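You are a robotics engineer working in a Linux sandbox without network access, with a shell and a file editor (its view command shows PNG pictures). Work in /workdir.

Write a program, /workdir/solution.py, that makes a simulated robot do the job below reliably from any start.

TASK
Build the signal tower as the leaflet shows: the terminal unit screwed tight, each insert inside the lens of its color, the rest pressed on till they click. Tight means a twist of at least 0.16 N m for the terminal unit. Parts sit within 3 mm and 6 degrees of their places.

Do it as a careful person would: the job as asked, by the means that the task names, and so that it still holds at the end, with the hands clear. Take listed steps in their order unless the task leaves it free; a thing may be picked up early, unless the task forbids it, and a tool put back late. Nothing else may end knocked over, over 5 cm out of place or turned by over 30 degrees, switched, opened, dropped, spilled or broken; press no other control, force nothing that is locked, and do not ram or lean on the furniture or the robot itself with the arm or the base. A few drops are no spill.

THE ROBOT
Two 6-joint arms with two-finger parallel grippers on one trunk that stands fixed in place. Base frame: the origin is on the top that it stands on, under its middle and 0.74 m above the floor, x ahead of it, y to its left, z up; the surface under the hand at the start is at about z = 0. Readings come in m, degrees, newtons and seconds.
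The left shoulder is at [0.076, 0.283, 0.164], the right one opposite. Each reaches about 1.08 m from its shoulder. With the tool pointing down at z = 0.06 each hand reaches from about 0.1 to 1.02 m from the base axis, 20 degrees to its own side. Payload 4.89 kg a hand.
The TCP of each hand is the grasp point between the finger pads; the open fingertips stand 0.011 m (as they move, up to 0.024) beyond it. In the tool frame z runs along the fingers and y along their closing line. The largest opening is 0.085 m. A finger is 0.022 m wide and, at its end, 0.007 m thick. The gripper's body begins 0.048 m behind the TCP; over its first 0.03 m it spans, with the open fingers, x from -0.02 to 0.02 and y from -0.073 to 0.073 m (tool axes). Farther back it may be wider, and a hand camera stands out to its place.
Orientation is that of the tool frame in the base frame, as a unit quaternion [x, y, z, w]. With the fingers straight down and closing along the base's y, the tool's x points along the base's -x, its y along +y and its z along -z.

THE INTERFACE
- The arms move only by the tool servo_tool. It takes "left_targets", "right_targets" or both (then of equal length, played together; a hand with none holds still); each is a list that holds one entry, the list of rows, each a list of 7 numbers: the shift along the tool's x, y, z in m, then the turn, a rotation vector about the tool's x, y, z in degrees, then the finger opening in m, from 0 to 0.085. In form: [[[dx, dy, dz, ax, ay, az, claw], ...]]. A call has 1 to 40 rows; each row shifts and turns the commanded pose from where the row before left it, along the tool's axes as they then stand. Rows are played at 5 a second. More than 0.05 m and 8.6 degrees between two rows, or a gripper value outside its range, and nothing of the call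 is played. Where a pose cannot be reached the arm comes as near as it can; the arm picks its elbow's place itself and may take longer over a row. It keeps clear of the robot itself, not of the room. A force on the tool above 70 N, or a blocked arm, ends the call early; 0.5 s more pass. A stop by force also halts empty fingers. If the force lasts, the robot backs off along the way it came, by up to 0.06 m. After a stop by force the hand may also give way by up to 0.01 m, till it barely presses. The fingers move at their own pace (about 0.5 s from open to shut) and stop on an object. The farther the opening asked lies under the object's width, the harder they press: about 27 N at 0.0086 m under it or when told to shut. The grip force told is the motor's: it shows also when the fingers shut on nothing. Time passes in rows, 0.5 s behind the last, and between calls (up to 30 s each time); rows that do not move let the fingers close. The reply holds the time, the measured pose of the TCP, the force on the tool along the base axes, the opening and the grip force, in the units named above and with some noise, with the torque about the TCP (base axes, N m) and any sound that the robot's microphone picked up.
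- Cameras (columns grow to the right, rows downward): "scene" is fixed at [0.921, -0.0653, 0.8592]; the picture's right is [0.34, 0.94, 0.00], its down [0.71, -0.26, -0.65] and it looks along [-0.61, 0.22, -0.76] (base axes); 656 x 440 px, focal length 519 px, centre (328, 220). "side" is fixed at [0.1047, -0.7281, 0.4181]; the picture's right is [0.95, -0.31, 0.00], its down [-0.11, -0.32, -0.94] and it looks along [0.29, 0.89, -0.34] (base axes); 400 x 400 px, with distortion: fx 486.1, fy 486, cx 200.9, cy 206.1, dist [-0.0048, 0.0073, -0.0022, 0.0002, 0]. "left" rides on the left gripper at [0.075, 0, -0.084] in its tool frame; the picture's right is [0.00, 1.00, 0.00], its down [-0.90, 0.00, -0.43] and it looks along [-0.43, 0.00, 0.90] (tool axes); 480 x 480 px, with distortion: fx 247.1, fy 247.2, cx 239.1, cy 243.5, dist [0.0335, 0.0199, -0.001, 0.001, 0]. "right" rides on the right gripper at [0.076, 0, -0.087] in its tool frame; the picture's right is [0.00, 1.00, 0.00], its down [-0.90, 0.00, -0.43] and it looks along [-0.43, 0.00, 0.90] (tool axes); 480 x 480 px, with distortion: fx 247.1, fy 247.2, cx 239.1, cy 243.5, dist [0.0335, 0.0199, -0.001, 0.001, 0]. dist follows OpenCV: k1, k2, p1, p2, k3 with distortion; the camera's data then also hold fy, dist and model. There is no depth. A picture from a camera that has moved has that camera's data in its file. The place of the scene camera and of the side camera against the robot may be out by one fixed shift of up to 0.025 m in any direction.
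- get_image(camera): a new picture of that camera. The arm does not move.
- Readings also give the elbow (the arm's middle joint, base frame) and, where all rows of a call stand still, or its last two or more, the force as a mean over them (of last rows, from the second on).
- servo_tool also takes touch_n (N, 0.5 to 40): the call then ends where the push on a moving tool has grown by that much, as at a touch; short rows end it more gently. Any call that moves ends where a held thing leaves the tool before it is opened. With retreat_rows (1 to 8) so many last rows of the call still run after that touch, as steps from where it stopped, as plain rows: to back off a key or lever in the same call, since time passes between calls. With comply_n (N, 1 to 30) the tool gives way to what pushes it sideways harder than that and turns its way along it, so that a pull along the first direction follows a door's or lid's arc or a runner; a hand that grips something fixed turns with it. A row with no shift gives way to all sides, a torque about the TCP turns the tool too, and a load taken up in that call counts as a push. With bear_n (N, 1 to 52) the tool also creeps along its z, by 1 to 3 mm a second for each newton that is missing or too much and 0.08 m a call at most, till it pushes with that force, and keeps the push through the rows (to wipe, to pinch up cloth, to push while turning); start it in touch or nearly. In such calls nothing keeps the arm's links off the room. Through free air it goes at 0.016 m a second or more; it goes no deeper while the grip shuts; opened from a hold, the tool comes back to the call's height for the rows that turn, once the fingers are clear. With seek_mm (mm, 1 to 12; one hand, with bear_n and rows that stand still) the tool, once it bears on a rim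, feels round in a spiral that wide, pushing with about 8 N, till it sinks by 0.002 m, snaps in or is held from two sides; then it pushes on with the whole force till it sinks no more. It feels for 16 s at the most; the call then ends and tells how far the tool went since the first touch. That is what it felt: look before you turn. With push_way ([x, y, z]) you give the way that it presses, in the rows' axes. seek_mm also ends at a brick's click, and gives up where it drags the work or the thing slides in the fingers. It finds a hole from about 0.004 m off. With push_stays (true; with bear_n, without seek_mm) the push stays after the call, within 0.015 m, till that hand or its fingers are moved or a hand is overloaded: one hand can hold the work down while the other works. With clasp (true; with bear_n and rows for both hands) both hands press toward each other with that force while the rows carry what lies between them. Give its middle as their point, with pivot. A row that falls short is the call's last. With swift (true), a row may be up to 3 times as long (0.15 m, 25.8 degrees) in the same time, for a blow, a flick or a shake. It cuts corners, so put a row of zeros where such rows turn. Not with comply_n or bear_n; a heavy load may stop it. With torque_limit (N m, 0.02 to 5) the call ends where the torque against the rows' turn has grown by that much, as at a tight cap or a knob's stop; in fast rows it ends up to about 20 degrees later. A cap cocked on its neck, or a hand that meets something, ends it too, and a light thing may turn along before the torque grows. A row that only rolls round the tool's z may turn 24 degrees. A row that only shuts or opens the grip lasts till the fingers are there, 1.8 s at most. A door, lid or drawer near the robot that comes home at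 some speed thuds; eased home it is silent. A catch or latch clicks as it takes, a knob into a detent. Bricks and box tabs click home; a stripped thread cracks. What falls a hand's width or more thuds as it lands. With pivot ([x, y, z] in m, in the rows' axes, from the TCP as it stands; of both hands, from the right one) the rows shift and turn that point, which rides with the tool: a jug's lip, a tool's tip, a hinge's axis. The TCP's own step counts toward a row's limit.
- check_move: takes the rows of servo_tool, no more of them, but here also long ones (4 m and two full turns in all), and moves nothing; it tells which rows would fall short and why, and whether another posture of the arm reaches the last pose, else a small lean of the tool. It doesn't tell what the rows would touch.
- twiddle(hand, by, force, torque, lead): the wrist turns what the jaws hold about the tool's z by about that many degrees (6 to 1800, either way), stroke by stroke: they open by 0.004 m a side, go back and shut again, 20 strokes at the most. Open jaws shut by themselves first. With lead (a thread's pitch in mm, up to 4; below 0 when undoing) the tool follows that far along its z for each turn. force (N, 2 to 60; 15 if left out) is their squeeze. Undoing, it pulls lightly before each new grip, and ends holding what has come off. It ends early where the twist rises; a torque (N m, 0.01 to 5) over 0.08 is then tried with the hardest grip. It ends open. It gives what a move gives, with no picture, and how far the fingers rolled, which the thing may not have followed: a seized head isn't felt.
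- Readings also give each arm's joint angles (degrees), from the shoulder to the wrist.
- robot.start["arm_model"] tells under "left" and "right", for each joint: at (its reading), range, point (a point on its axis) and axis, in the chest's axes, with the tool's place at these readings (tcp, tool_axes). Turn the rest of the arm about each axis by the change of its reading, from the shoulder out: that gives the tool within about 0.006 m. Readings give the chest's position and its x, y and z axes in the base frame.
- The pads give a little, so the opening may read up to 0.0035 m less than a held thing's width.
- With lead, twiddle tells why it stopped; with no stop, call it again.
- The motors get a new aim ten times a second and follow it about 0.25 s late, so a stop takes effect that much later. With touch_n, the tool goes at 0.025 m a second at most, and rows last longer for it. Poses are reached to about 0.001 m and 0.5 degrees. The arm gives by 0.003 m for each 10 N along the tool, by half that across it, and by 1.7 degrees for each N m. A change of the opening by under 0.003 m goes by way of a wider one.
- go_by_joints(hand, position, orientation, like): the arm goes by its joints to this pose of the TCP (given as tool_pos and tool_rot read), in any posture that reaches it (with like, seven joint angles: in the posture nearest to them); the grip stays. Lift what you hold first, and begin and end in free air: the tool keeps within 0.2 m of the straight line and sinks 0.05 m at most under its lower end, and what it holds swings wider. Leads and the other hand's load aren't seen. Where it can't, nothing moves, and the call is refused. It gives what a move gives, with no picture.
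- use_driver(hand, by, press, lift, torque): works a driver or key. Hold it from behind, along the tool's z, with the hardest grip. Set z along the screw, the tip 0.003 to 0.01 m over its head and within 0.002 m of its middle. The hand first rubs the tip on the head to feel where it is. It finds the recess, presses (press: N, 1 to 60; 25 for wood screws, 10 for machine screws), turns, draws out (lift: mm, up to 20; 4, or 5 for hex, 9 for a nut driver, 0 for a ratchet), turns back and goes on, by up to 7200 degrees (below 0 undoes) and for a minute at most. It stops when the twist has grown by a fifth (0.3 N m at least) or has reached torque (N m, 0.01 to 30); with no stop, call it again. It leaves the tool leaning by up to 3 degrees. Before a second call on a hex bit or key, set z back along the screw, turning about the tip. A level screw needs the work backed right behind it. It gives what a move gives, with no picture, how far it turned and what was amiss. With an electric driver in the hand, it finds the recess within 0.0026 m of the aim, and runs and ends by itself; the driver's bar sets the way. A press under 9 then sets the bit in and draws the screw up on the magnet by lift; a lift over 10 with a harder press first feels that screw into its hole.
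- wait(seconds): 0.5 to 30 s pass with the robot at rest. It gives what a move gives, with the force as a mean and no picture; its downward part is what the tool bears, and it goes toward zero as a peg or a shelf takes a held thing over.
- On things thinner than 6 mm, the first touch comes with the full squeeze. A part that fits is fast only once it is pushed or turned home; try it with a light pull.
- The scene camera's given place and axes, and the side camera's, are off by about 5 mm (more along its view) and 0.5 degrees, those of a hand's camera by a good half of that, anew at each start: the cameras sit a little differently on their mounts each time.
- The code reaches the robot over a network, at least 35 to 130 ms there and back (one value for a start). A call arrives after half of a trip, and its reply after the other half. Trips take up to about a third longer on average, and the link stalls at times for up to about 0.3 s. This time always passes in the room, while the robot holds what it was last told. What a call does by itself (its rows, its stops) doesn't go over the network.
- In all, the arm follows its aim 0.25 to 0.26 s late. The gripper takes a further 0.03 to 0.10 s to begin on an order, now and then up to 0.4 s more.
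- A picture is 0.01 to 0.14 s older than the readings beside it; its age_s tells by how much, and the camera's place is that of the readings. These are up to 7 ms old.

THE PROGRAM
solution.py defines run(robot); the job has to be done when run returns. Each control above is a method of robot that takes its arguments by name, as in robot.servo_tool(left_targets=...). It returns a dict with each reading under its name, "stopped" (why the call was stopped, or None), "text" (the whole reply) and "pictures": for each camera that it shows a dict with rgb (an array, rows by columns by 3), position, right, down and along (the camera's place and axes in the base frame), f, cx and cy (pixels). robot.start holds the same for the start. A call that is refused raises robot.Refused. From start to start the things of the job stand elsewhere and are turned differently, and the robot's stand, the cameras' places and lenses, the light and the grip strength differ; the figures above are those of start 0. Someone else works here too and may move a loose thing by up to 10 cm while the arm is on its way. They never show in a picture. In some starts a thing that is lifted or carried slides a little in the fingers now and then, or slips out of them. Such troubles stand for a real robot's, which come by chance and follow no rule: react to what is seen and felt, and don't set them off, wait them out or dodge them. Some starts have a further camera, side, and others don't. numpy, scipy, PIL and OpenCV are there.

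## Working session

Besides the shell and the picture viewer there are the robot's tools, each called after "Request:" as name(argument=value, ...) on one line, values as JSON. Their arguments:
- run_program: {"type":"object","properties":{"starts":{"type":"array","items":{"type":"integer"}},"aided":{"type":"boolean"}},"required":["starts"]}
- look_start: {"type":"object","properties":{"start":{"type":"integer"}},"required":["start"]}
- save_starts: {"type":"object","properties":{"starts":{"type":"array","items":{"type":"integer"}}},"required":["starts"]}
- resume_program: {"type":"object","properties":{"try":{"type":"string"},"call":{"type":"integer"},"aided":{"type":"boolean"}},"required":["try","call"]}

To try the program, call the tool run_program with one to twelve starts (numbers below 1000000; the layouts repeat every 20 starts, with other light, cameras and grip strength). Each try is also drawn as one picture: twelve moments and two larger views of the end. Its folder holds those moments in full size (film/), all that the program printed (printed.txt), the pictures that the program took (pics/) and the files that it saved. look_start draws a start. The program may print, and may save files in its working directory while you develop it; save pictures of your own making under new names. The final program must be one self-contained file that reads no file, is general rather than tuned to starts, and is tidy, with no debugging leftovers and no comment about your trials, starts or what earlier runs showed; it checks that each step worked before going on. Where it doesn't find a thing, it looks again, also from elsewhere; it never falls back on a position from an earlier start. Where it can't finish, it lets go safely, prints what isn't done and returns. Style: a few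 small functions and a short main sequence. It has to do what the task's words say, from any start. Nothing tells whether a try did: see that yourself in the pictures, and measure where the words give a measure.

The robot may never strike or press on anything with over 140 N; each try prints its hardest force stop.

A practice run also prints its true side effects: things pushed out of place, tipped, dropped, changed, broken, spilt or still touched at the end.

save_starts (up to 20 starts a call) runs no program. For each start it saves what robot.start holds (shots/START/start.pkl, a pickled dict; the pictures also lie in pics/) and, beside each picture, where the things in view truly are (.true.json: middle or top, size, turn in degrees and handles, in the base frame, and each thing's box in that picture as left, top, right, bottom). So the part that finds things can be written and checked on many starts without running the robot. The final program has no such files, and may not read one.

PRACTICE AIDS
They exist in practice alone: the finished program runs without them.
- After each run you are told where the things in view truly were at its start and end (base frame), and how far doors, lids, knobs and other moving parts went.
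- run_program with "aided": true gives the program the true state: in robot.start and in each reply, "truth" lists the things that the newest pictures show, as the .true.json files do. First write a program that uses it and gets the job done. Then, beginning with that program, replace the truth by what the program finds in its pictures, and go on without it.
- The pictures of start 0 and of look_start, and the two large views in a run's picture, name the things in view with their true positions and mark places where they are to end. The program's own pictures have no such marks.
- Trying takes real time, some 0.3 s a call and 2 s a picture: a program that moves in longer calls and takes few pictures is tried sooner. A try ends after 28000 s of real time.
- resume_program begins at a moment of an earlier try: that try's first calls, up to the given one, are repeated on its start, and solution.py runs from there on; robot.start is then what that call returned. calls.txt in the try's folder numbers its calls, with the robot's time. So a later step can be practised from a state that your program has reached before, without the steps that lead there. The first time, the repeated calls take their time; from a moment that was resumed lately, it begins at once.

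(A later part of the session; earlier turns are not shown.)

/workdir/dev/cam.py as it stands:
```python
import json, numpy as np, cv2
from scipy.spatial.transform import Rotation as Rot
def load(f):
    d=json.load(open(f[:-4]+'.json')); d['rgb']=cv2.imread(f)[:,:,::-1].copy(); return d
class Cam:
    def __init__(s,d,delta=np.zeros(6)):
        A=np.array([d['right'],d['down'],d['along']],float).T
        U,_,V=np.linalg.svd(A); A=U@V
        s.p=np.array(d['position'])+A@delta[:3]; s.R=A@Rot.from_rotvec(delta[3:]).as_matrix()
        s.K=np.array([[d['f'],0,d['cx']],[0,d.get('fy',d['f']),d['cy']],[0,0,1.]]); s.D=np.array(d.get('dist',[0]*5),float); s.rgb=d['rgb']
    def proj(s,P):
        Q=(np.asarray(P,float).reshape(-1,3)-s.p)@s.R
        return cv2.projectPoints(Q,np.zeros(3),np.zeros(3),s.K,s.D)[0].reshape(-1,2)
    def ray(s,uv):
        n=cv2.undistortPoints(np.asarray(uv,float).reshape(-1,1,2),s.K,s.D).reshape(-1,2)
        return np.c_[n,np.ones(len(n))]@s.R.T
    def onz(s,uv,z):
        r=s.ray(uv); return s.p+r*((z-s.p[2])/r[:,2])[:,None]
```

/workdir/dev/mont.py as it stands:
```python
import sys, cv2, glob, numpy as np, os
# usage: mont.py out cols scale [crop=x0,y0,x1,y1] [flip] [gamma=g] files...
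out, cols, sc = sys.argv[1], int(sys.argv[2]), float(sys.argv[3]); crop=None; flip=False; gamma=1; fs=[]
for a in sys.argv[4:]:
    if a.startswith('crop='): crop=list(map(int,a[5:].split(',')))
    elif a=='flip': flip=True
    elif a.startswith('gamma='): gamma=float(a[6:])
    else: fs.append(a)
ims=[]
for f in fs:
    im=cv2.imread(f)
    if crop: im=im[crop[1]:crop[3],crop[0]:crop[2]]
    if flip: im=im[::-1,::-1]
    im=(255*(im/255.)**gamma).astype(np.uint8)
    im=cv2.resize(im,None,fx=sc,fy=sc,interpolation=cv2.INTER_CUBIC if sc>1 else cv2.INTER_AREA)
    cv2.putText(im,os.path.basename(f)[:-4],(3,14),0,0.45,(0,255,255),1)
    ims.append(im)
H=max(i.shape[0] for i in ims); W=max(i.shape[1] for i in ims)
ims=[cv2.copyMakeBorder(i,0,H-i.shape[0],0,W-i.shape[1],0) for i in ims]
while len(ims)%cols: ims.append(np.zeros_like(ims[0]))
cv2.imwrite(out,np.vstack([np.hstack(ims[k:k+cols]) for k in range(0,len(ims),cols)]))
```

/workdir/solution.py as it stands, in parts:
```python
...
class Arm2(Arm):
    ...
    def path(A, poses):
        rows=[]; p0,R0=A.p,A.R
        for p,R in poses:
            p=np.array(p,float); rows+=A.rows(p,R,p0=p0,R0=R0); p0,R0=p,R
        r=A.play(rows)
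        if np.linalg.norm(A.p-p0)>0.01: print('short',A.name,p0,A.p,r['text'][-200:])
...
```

View /workdir/tmp/a.png

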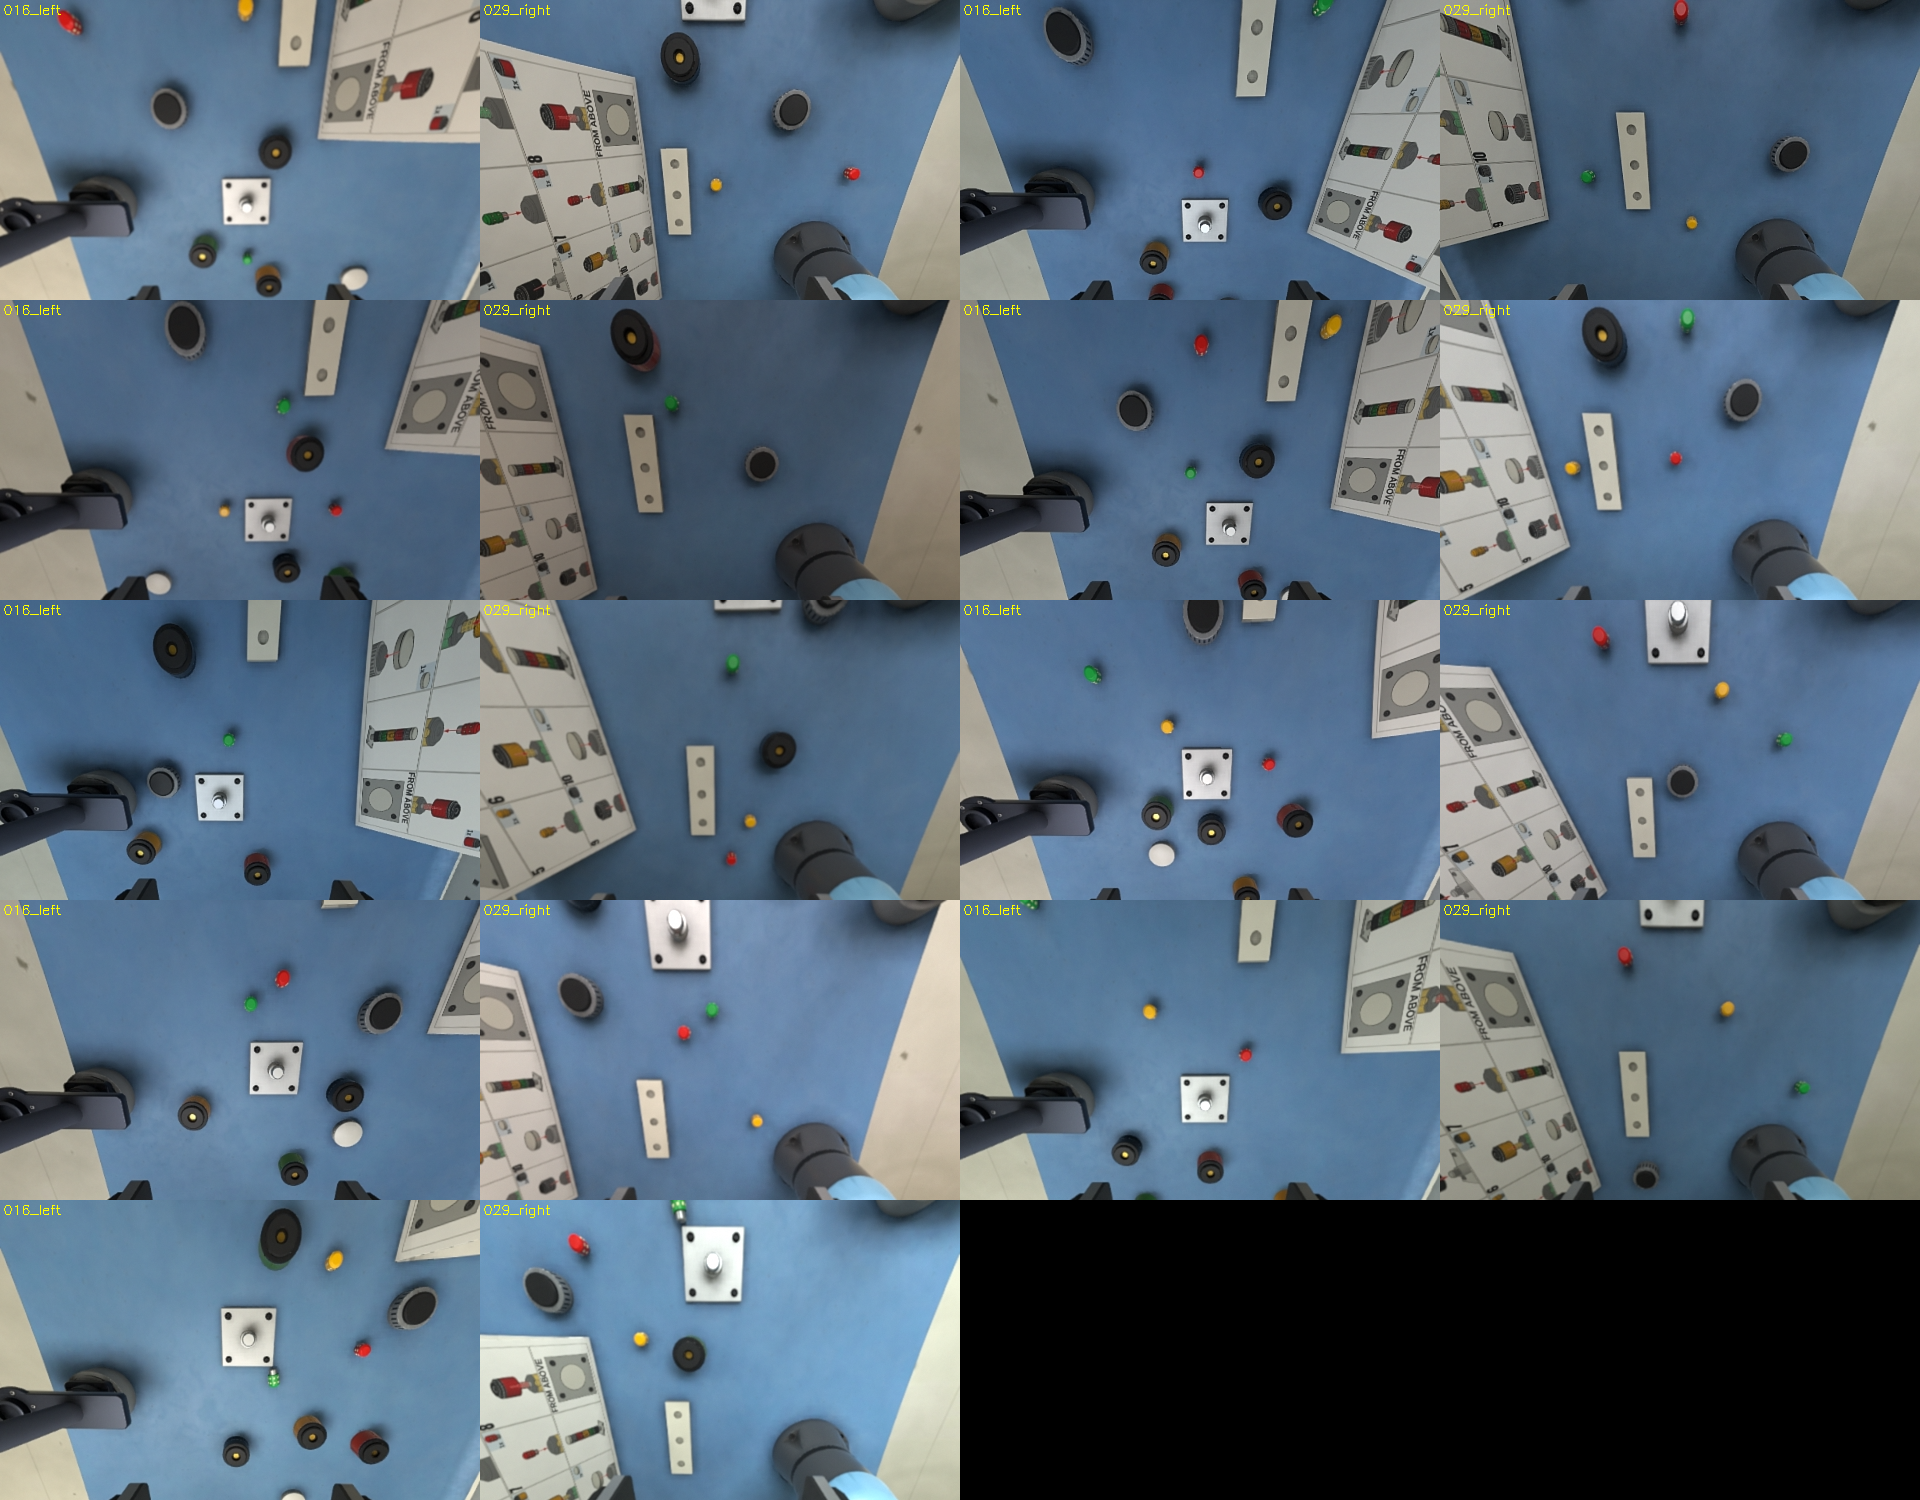

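```bash
cd /workdir && ls runs/004_start0/pics | grep png | tr '\n' ' '; ls runs/005_start0/pics runs/008_start0/pics runs/009_start0/pics | grep png | tr '\n' ' '; python3 dev/mont.py tmp/a.png 4 1.0 $(ls runs/004_start0/pics/*left.png | tail -8) $(ls runs/005_start0/pics/*left.png | tail -4); python3 -c "
import pickle
l=pickle.load(open('runs/012_start0/log.pkl','rb'))
print(l[0]['truth']); print({k:v for k,v in l[0]['pic'].items() if k!='rgb'}); print(l[0]['read'].keys())
s=pickle.load(open('shots/0/start.pkl','rb')); print(s['arm_model'])"
```

```text
000_left.png 000_right.png 000_scene.png 000_side.png 029_left.png 031_left.png 034_left.png 036_left.png 039_left.png 041_left.png 043_left.png 046_left.png 048_left.png 050_left.png 054_left.png 058_left.png 060_left.png 064_left.png 068_left.png 000_left.png 000_right.png 000_scene.png 000_side.png 006_left.png 019_left.png 022_left.png 024_left.png 027_left.png 029_left.png 031_left.png 034_left.png 047_left.png 053_left.png 055_left.png 059_left.png 062_left.png 067_left.png 072_left.png 075_left.png 078_left.png 082_left.png 085_left.png 099_left.png 100_left.png 133_left.png 161_left.png 173_left.png 186_left.png 198_left.png 207_left.png 211_left.png 214_left.png [{'name': 'led insert', 'centre': [0.435, 0.139, 0.016], 'size': [0.019, 0.019, 0.031], 'yaw': 86.0, 'tilt': 0, 'foot_top_z': [0.0, 0.031]}, {'name': 'led insert', 'centre': [0.392, 0.283, 0.016], 'size': [0.019, 0.019, 0.031], 'yaw': -23.0, 'tilt': 0, 'foot_top_z': [0.0, 0.031]}, {'name': 'led insert', 'centre': [0.345, 0.268, 0.016], 'size': [0.019, 0.019, 0.031], 'yaw': -13.0, 'tilt': 0, 'foot_top_z': [0.0, 0.031]}, {'name': 'terminal unit', 'centre': [0.137, 0.122, 0.022], 'size': [0.054, 0.054, 0.043], 'yaw': -35.0, 'tilt': 0, 'foot_top_z': [0.0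, 0.043]}, {'name': 'lens module', 'centre': [0.434, -0.265, 0.026], 'size': [0.054, 0.054, 0.051], 'yaw': -169.0, 'tilt': 0, 'foot_top_z': [0.0, 0.051]}, {'name': 'lens module', 'centre': [0.338, -0.165, 0.026], 'size': [0.054, 0.054, 0.051], 'yaw': 75.0, 'tilt': 0, 'foot_top_z': [0.0, 0.051]}, {'name': 'lens module', 'centre': [0.412, 0.212, 0.026], 'size': [0.054, 0.054, 0.051], 'yaw': 38.0, 'tilt': 0, 'foot_top_z': [0.0, 0.051]}, {'name': 'buzzer', 'centre': [0.265, 0.322, 0.019], 'size': [0.054, 0.054, 0.037], 'yaw': -108.0, 'tilt': 0, 'foot_top_z': [0.0, 0.037]}, {'name': 'top cap', 'centre': [0.323, 0.027, 0.01], 'size': [0.054, 0.054, 0.02], 'yaw': -7.0, 'tilt': 0, 'foot_top_z': [0.0, 0.02]}, {'name': 'lamp stand', 'centre': [0.38, 0.44, 0.006], 'size': [0.16, 0.045, 0.012], 'yaw': -90.0, 'tilt': 0, 'foot_top_z': [0.0, 0.012]}, {'name': 'leaflet', 'centre': [0.569, 0.498, 0.133], 'size': [0.42, 0.193, 0.265], 'yaw': -78.0, 'tilt': 0, 'foot_top_z': [0.0, 0.265]}]
{'position': array([0.2689, 0.3008, 0.4863]), 'right': array([-9.0e-04,  1.0e+00, -4.5e-03]), 'down': array([0.7967, 0.0035, 0.6044]), 'along': array([ 0.6044, -0.0031, -0.7967]), 'f': 247.1, 'cx': 239.1, 'cy': 243.5, 'fy': 247.2, 'dist': array([ 0.0335,  0.0199, -0.001 ,  0.001 ,  0.    ]), 'model': 'radial', 'age_s': 0.029}
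dict_keys(['stopped', 'text', 't', 'left_tool_pos', 'left_tool_rot', 'left_ft_force', 'left_wrist_torque', 'left_width', 'left_finger_force', 'left_joint angles', 'left_elbow', 'right_tool_pos', 'right_tool_rot', 'right_ft_force', 'right_wrist_torque', 'right_width', 'right_finger_force', 'right_joint angles', 'right_elbow', "left joints allow a turn about the tool's z of", 'chest position', 'chest axes', 'truth'])
{'left': {'at': [-6.75, -8.68, 0.0, 107.23, 98.55, 90.0, -6.76], 'range': [[-170.0, 170.0], [-95.0, 112.0], [0.0, 0.0], [2.0, 164.0], [-66.0, 273.0], [-170.0, 170.0], [-175.0, 175.0]], 'point': [[0.06, 0.42, 0.0], [0.0762, 0.283, 0.0], [0.0762, 0.283, 0.0], [-0.0029, 0.4055, 0.4202], [0.3821, 0.451, 0.3619], [0.397, 0.3249, 0.3619], [0.4963, 0.3367, 0.2619]], 'axis': [[0.0, 0.0, -1.0], [-0.1175, 0.9931, 0.0], [0.0, 0.0, 0.0], [-0.1175, 0.9931, 0.0], [0.1175, -0.9931, 0.0], [0.9931, 0.1175, -0.0001], [0.0001, 0.0001, 1.0]], 'slides': [False, False, False, False, False, False, False], 'tcp': [0.4963, 0.3367, 0.1198], 'tool_axes': [[-1.0, 0.0002, 0.0001], [0.0002, 1.0, -0.0001], [-0.0001, -0.0001, -1.0]]}, 'right': {'at': [20.46, 11.69, 0.0, 84.09, 95.86, 89.94, 20.5], 'range': [[-170.0, 170.0], [-95.0, 112.0], [0.0, 0.0], [2.0, 164.0], [-66.0, 273.0], [-170.0, 170.0], [-175.0, 175.0]], 'point': [[0.06, -0.42, 0.0], [0.0118, -0.2907, 0.0], [0.0118, -0.2907, 0.0], [0.1382, -0.3834, 0.4162], [0.5036, -0.247, 0.3767], [0.4592, -0.128, 0.3767], [0.553, -0.0929, 0.2769]], 'axis': [[0.0, 0.0, 1.0], [-0.3495, 0.9369, 0.0], [0.0, 0.0, 0.0], [-0.3495, 0.9369, 0.0], [0.3495, -0.9369, 0.0], [-0.9369, -0.3495, -0.0014], [0.0009, 0.0015, -1.0]], 'slides': [False, False, False, False, False, False, False], 'tcp': [0.5532, -0.0927, 0.1348], 'tool_axes': [[-1.0, 0.0007, -0.0009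], [0.0007, 1.0, 0.0015], [0.0009, 0.0015, -1.0]]}}
```

View /workdir/tmp/a.png

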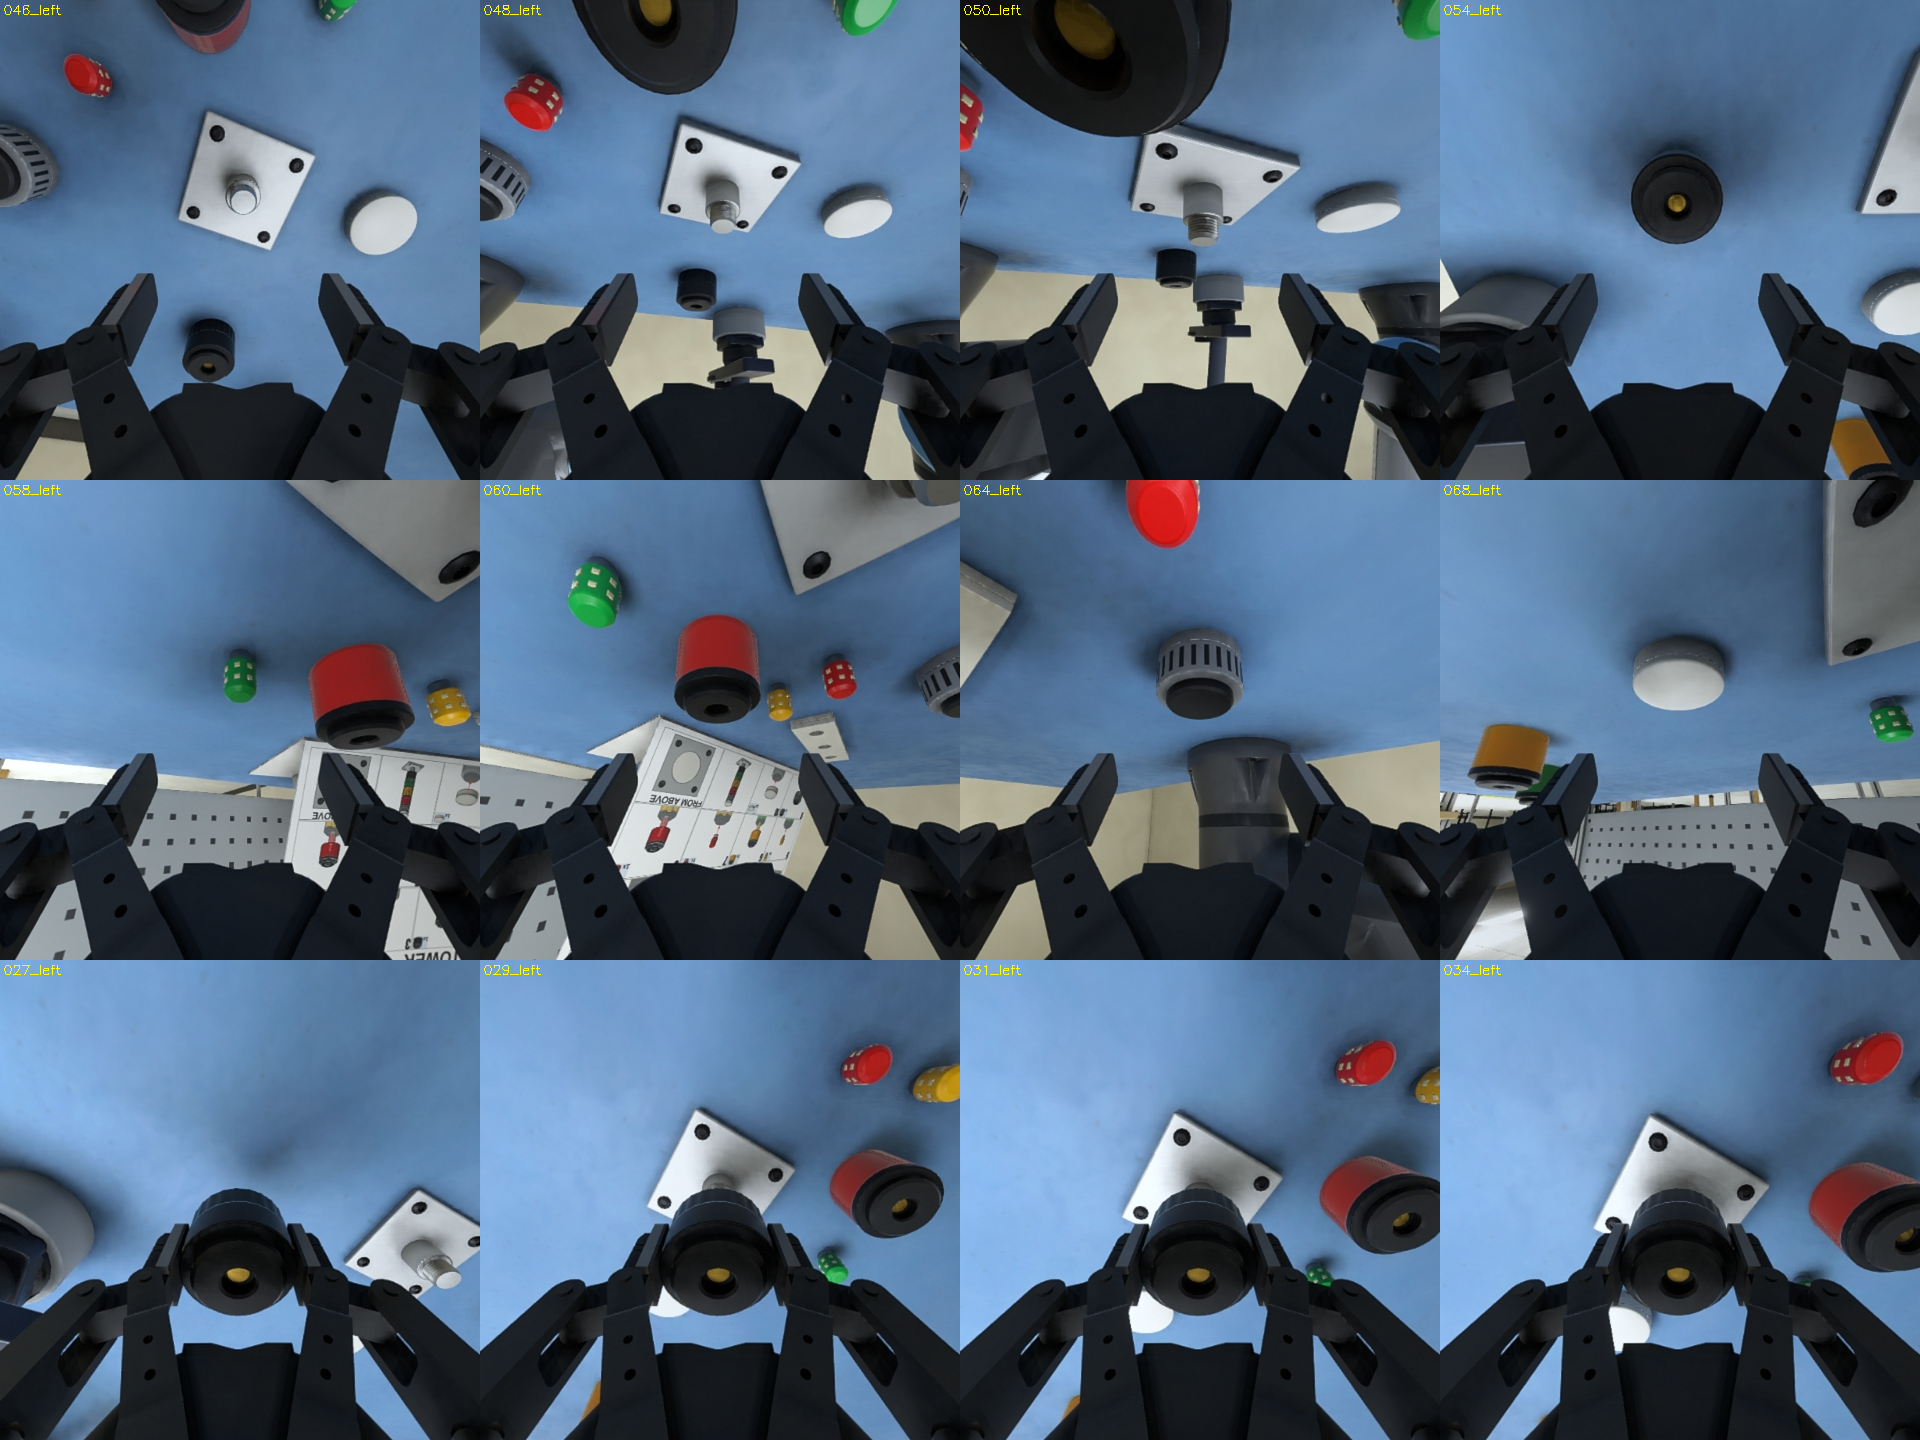

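Request:
run_program(starts=[10,11,12,13,14,15,16,17,18,19], aided=true)

```text
start 10: the program ran to its end; ended at 45 s after 25 calls; force stops 0; side effects: none; picture: runs/013_start10/film.png
truly, at the start (base frame, m): led insert middle [0.334, -0.008, 0.016], turned 79.0 degrees; led insert middle [0.291, 0.091, 0.016], turned 95.0 degrees; led insert middle [0.461, 0.142, 0.016], turned 0.0 degrees; terminal unit middle [0.141, 0.283, 0.022], turned -176.0 degrees; lens module middle [0.266, -0.202, 0.026], turned -165.0 degrees; lens module middle [0.361, -0.208, 0.026], turned 91.0 degrees; lens module middle [0.355, 0.107, 0.026], turned -80.0 degrees; buzzer middle [0.109, -0.019, 0.019], turned -117.0 degrees; top cap middle [0.362, -0.094, 0.01], turned 165.0 degrees; leaflet middle [0.626, 0.151, 0.133], turned -87.0 degrees; lamp stand middle [0.33, 0.29, 0.006], turned -90.0 degrees
truly, at the end (base frame, m): led insert middle [0.334, -0.008, 0.016], turned 79.0 degrees; led insert middle [0.291, 0.091, 0.016], turned 95.0 degrees; led insert middle [0.461, 0.142, 0.016], turned 0.0 degrees; terminal unit middle [0.141, 0.283, 0.022], turned -176.0 degrees; lens module middle [0.266, -0.202, 0.026], turned -165.0 degrees; lens module middle [0.361, -0.208, 0.026], turned 91.0 degrees; lens module middle [0.355, 0.107, 0.026], turned -80.0 degrees; buzzer middle [0.109, -0.019, 0.019], turned -117.0 degrees; top cap middle [0.362, -0.094, 0.01], turned 165.0 degrees

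start 11: the program ran to its end; ended at 47 s after 25 calls; force stops 0; side effects: none; picture: runs/013_start11/film.png
truly, at the start (base frame, m): led insert middle [0.382, -0.04, 0.016], turned -87.0 degrees; led insert middle [0.403, 0.213, 0.016], turned -25.0 degrees; led insert middle [0.366, 0.045, 0.016], turned -165.0 degrees; terminal unit middle [0.307, 0.112, 0.022], turned 178.0 degrees; lens module middle [0.334, -0.11, 0.026], turned -150.0 degrees; lens module middle [0.264, -0.436, 0.026], turned 179.0 degrees; lens module middle [0.262, -0.304, 0.026], turned -73.0 degrees; buzzer middle [0.235, 0.317, 0.019], turned -145.0 degrees; top cap middle [0.531, -0.199, 0.01], turned 114.0 degrees; leaflet middle [0.595, 0.191, 0.133], turned -92.0 degrees; lamp stand middle [0.33, 0.29, 0.006], turned -90.0 degrees
truly, at the end (base frame, m): led insert middle [0.382, -0.04, 0.016], turned -87.0 degrees; led insert middle [0.403, 0.213, 0.016], turned -25.0 degrees; led insert middle [0.366, 0.045, 0.016], turned -165.0 degrees; terminal unit middle [0.307, 0.112, 0.022], turned 178.0 degrees; lens module middle [0.334, -0.11, 0.026], turned -150.0 degrees; lens module middle [0.264, -0.436, 0.026], turned 179.0 degrees; lens module middle [0.262, -0.304, 0.026], turned -73.0 degrees; buzzer middle [0.235, 0.317, 0.019], turned -145.0 degrees; top cap middle [0.531, -0.199, 0.01], turned 114.0 degrees

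start 12: the program ran to its end; ended at 48 s after 25 calls; force stops 0; side effects: none; picture: runs/013_start12/film.png
truly, at the start (base frame, m): led insert middle [0.345, 0.033, 0.016], turned 29.0 degrees; led insert middle [0.253, 0.236, 0.016], turned 71.0 degrees; led insert middle [0.303, 0.176, 0.024], turned -164.0 degrees; terminal unit middle [0.456, 0.32, 0.022], turned -36.0 degrees; lens module middle [0.193, 0.152, 0.026], turned -56.0 degrees; lens module middle [0.582, 0.002, 0.026], turned 146.0 degrees; lens module middle [0.528, 0.124, 0.026], turned 105.0 degrees; buzzer middle [0.243, 0.364, 0.019], turned 1.0 degrees; top cap middle [0.345, -0.235, 0.01], turned -16.0 degrees; leaflet middle [0.632, 0.416, 0.133], turned -83.0 degrees; lamp stand middle [0.38, 0.44, 0.006], turned -90.0 degrees
truly, at the end (base frame, m): led insert middle [0.345, 0.033, 0.016], turned 29.0 degrees; led insert middle [0.253, 0.236, 0.016], turned 71.0 degrees; led insert middle [0.303, 0.176, 0.024], turned -164.0 degrees; terminal unit middle [0.456, 0.32, 0.022], turned -36.0 degrees; lens module middle [0.193, 0.152, 0.026], turned -56.0 degrees; lens module middle [0.582, 0.002, 0.026], turned 146.0 degrees; lens module middle [0.528, 0.124, 0.026], turned 105.0 degrees; buzzer middle [0.243, 0.364, 0.019], turned 1.0 degrees; top cap middle [0.345, -0.235, 0.01], turned -16.0 degrees

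start 13: the program ran to its end; ended at 48 s after 25 calls; force stops 0; side effects: none; picture: runs/013_start13/film.png
truly, at the start (base frame, m): led insert middle [0.274, 0.158, 0.016], turned 100.0 degrees; led insert middle [0.313, 0.178, 0.016], turned 68.0 degrees; led insert middle [0.294, 0.31, 0.016], turned -124.0 degrees; terminal unit middle [0.142, 0.14, 0.022], turned -137.0 degrees; lens module middle [0.035, -0.155, 0.026], turned 135.0 degrees; lens module middle [0.027, -0.247, 0.026], turned 84.0 degrees; lens module middle [0.248, 0.045, 0.026], turned 152.0 degrees; buzzer middle [0.099, 0.248, 0.019], turned -49.0 degrees; top cap middle [0.241, -0.209, 0.01], turned -127.0 degrees; leaflet middle [0.484, 0.281, 0.133], turned -93.0 degrees; lamp stand middle [0.23, 0.29, 0.006], turned -90.0 degrees
truly, at the end (base frame, m): led insert middle [0.274, 0.158, 0.016], turned 100.0 degrees; led insert middle [0.313, 0.178, 0.016], turned 68.0 degrees; led insert middle [0.294, 0.31, 0.016], turned -124.0 degrees; terminal unit middle [0.142, 0.14, 0.022], turned -137.0 degrees; lens module middle [0.035, -0.155, 0.026], turned 135.0 degrees; lens module middle [0.027, -0.247, 0.026], turned 84.0 degrees; lens module middle [0.248, 0.045, 0.026], turned 152.0 degrees; buzzer middle [0.099, 0.248, 0.019], turned -49.0 degrees; top cap middle [0.241, -0.209, 0.01], turned -127.0 degrees

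start 14: the program ran to its end; ended at 47 s after 25 calls; force stops 0; side effects: none; picture: runs/013_start14/film.png
truly, at the start (base frame, m): led insert middle [0.212, -0.027, 0.016], turned 50.0 degrees; led insert middle [0.32, 0.212, 0.016], turned 94.0 degrees; led insert middle [0.482, 0.264, 0.016], turned -19.0 degrees; terminal unit middle [0.397, 0.154, 0.022], turned 145.0 degrees; lens module middle [0.276, -0.361, 0.026], turned 49.0 degrees; lens module middle [0.406, -0.089, 0.026], turned 175.0 degrees; lens module middle [0.399, -0.32, 0.026], turned 36.0 degrees; buzzer middle [0.227, 0.154, 0.019], turned -79.0 degrees; top cap middle [0.241, -0.242, 0.01], turned -116.0 degrees; leaflet middle [0.645, 0.233, 0.133], turned -86.0 degrees; lamp stand middle [0.38, 0.34, 0.006], turned -90.0 degrees
truly, at the end (base frame, m): led insert middle [0.212, -0.027, 0.016], turned 50.0 degrees; led insert middle [0.32, 0.212, 0.016], turned 94.0 degrees; led insert middle [0.482, 0.264, 0.016], turned -19.0 degrees; terminal unit middle [0.397, 0.154, 0.022], turned 145.0 degrees; lens module middle [0.276, -0.361, 0.026], turned 49.0 degrees; lens module middle [0.406, -0.089, 0.026], turned 175.0 degrees; lens module middle [0.399, -0.32, 0.026], turned 36.0 degrees; buzzer middle [0.227, 0.154, 0.019], turned -79.0 degrees; top cap middle [0.241, -0.242, 0.01], turned -116.0 degrees

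start 15: the program ran to its end; ended at 47 s after 25 calls; force stops 0; side effects: none; picture: runs/013_start15/film.png
truly, at the start (base frame, m): led insert middle [0.434, 0.219, 0.016], turned 152.0 degrees; led insert middle [0.404, 0.548, 0.016], turned -100.0 degrees; led insert middle [0.192, 0.224, 0.016], turned 52.0 degrees; terminal unit middle [0.466, 0.093, 0.022], turned 79.0 degrees; lens module middle [0.481, -0.196, 0.026], turned 28.0 degrees; lens module middle [0.184, -0.149, 0.026], turned 80.0 degrees; lens module middle [0.232, -0.006, 0.026], turned -117.0 degrees; buzzer middle [0.181, 0.36, 0.019], turned 117.0 degrees; top cap middle [0.516, -0.092, 0.01], turned -119.0 degrees; leaflet middle [0.568, 0.497, 0.133], turned -85.0 degrees; lamp stand middle [0.38, 0.44, 0.006], turned -90.0 degrees
truly, at the end (base frame, m): led insert middle [0.434, 0.219, 0.016], turned 152.0 degrees; led insert middle [0.404, 0.548, 0.016], turned -100.0 degrees; led insert middle [0.192, 0.224, 0.016], turned 52.0 degrees; terminal unit middle [0.466, 0.093, 0.022], turned 79.0 degrees; lens module middle [0.481, -0.196, 0.026], turned 28.0 degrees; lens module middle [0.184, -0.149, 0.026], turned 80.0 degrees; lens module middle [0.232, -0.006, 0.026], turned -117.0 degrees; buzzer middle [0.181, 0.36, 0.019], turned 117.0 degrees; top cap middle [0.516, -0.092, 0.01], turned -119.0 degrees

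start 16: the program ran to its end; ended at 47 s after 25 calls; force stops 0; side effects: none; picture: runs/013_start16/film.png
truly, at the start (base frame, m): led insert middle [0.35, -0.153, 0.016], turned -143.0 degrees; led insert middle [0.277, 0.017, 0.016], turned 143.0 degrees; led insert middle [0.34, 0.323, 0.016], turned -60.0 degrees; terminal unit middle [0.264, 0.327, 0.022], turned 39.0 degrees; lens module middle [0.269, -0.532, 0.026], turned 134.0 degrees; lens module middle [0.209, -0.257, 0.026], turned -176.0 degrees; lens module middle [0.4, -0.269, 0.026], turned 168.0 degrees; buzzer middle [0.212, 0.195, 0.019], turned 69.0 degrees; top cap middle [0.224, -0.371, 0.01], turned -176.0 degrees; leaflet middle [0.516, 0.162, 0.133], turned -89.0 degrees; lamp stand middle [0.33, 0.19, 0.006], turned -90.0 degrees
truly, at the end (base frame, m): led insert middle [0.35, -0.153, 0.016], turned -143.0 degrees; led insert middle [0.277, 0.017, 0.016], turned 143.0 degrees; led insert middle [0.34, 0.323, 0.016], turned -60.0 degrees; terminal unit middle [0.264, 0.327, 0.022], turned 39.0 degrees; lens module middle [0.269, -0.532, 0.026], turned 134.0 degrees; lens module middle [0.209, -0.257, 0.026], turned -176.0 degrees; lens module middle [0.4, -0.269, 0.026], turned 168.0 degrees; buzzer middle [0.212, 0.195, 0.019], turned 69.0 degrees; top cap middle [0.224, -0.371, 0.01], turned -176.0 degrees; leaflet middle [0.516, 0.162, 0.133], turned -89.0 degrees

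start 17: the program ran to its end; ended at 45 s after 25 calls; force stops 0; side effects: none; picture: runs/013_start17/film.png
truly, at the start (base frame, m): led insert middle [0.317, 0.262, 0.016], turned 77.0 degrees; led insert middle [0.228, 0.255, 0.016], turned -42.0 degrees; led insert middle [0.476, 0.147, 0.016], turned -68.0 degrees; terminal unit middle [0.473, 0.292, 0.022], turned -175.0 degrees; lens module middle [0.267, -0.166, 0.026], turned -28.0 degrees; lens module middle [0.441, -0.081, 0.026], turned 68.0 degrees; lens module middle [0.156, -0.008, 0.026], turned -93.0 degrees; buzzer middle [0.408, 0.041, 0.019], turned 58.0 degrees; top cap middle [0.509, -0.213, 0.01], turned -81.0 degrees; leaflet middle [0.652, 0.291, 0.133], turned -94.0 degrees; lamp stand middle [0.38, 0.34, 0.006], turned -90.0 degrees
truly, at the end (base frame, m): led insert middle [0.317, 0.262, 0.016], turned 77.0 degrees; led insert middle [0.228, 0.255, 0.016], turned -42.0 degrees; led insert middle [0.476, 0.147, 0.016], turned -68.0 degrees; terminal unit middle [0.473, 0.292, 0.022], turned -175.0 degrees; lens module middle [0.267, -0.166, 0.026], turned -28.0 degrees; lens module middle [0.441, -0.081, 0.026], turned 68.0 degrees; lens module middle [0.156, -0.008, 0.026], turned -93.0 degrees; buzzer middle [0.408, 0.041, 0.019], turned 58.0 degrees; top cap middle [0.509, -0.213, 0.01], turned -81.0 degrees

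start 18: the program ran to its end; ended at 48 s after 25 calls; force stops 0; side effects: none; picture: runs/013_start18/film.png
truly, at the start (base frame, m): led insert middle [0.274, 0.322, 0.016], turned -108.0 degrees; led insert middle [0.179, 0.211, 0.016], turned -40.0 degrees; led insert middle [0.373, -0.098, 0.016], turned -160.0 degrees; terminal unit middle [0.108, -0.007, 0.022], turned 175.0 degrees; lens module middle [0.158, -0.248, 0.026], turned -62.0 degrees; lens module middle [0.288, -0.566, 0.026], turned -84.0 degrees; lens module middle [0.264, -0.284, 0.026], turned -29.0 degrees; buzzer middle [0.34, -0.018, 0.019], turned 128.0 degrees; top cap middle [0.408, -0.357, 0.01], turned -130.0 degrees; leaflet middle [0.516, 0.061, 0.133], turned -90.0 degrees; lamp stand middle [0.33, 0.19, 0.006], turned -90.0 degrees
truly, at the end (base frame, m): led insert middle [0.274, 0.322, 0.016], turned -108.0 degrees; led insert middle [0.179, 0.211, 0.016], turned -40.0 degrees; led insert middle [0.373, -0.098, 0.016], turned -160.0 degrees; terminal unit middle [0.108, -0.007, 0.022], turned 175.0 degrees; lens module middle [0.158, -0.248, 0.026], turned -62.0 degrees; lens module middle [0.288, -0.566, 0.026], turned -84.0 degrees; lens module middle [0.264, -0.284, 0.026], turned -29.0 degrees; buzzer middle [0.34, -0.018, 0.019], turned 128.0 degrees; top cap middle [0.408, -0.357, 0.01], turned -130.0 degrees; leaflet middle [0.516, 0.061, 0.133], turned -90.0 degrees

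start 19: the program ran to its end; ended at 46 s after 25 calls; force stops 0; side effects: none; picture: runs/013_start19/film.png
truly, at the start (base frame, m): led insert middle [0.409, 0.064, 0.016], turned 73.0 degrees; led insert middle [0.256, 0.302, 0.016], turned 131.0 degrees; led insert middle [0.467, 0.252, 0.016], turned 23.0 degrees; terminal unit middle [0.385, -0.055, 0.022], turned 161.0 degrees; lens module middle [0.294, -0.091, 0.026], turned -40.0 degrees; lens module middle [0.332, 0.169, 0.026], turned 156.0 degrees; lens module middle [0.15, -0.31, 0.026], turned 119.0 degrees; buzzer middle [0.174, 0.219, 0.019], turned 20.0 degrees; top cap middle [0.37, -0.223, 0.01], turned 87.0 degrees; leaflet middle [0.67, 0.189, 0.133], turned -94.0 degrees; lamp stand middle [0.38, 0.34, 0.006], turned -90.0 degrees
truly, at the end (base frame, m): led insert middle [0.409, 0.064, 0.016], turned 73.0 degrees; led insert middle [0.256, 0.302, 0.016], turned 131.0 degrees; led insert middle [0.467, 0.252, 0.016], turned 23.0 degrees; terminal unit middle [0.385, -0.055, 0.022], turned 161.0 degrees; lens module middle [0.294, -0.091, 0.026], turned -40.0 degrees; lens module middle [0.332, 0.169, 0.026], turned 156.0 degrees; lens module middle [0.15, -0.31, 0.026], turned 119.0 degrees; buzzer middle [0.174, 0.219, 0.019], turned 20.0 degrees; top cap middle [0.37, -0.223, 0.01], turned 87.0 degrees
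```

```bash
cd /workdir && cat > dev/data.py <<'EOF'
import pickle, glob, numpy as np, re
def survey(s):
    f=glob.glob(f'/workdir/runs/01[23]_start{s}/log.pkl')[0]
    log=pickle.load(open(f,'rb')); T={}
    for e in log:
        for t in e['truth']: T[(t['name'],*t['centre'])]=t
    return log, list(T.values())
EOF
cat > tmp/leaf.py <<'EOF'
import sys; sys.path.insert(0,'dev')
from cam import *; from data import *
out=[]
for s in range(20):
    log,T=survey(s); L=[t for t in T if t['name']=='leaflet'][0]
    yaw=np.radians(L['yaw']+90); f=np.array([np.cos(yaw),np.sin(yaw),0]); l=np.array([-f[1],f[0],0]); c=np.array([*L['centre'][:2],0])
    u,v=np.meshgrid(np.linspace(0.22,-0.22,440),np.linspace(1.03,-0.03,300))
    P=c+u[...,None]*l+((-0.0965+v*0.1)[...,None])*f+(v*0.265)[...,None]*np.array([0,0,1.])
    best=None
    for e in log:
        C=Cam(e['pic']); uv=C.proj(P); z=(P.reshape(-1,3)-C.p)@C.R[:,2]
        ok=((uv[:,0]>0)&(uv[:,0]<479)&(uv[:,1]>0)&(uv[:,1]<300)&(z>0)).mean()
        if best is None or ok>best[0]: best=ok,cv2.remap(C.rgb,uv.reshape(300,440,2).astype(np.float32),None,cv2.INTER_CUBIC)
    im=best[1][:,:,::-1].copy(); cv2.putText(im,str(s),(5,20),0,0.7,(0,0,255),2); out.append(im)
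cv2.imwrite('tmp/a.png',np.vstack([np.hstack(out[k:k+4]) for k in range(0,20,4)]))
EOF
python3 tmp/leaf.py
```

```text
Traceback (most recent call last):
  File "/workdir/tmp/leaf.py", line 5, in <module>
    log,T=survey(s); L=[t for t in T if t['name']=='leaflet'][0]
                       ~~~~~~~~~~~~~~~~~~~~~~~~~~~~~~~~~~~~~~^^^
IndexError: list index out of range
```

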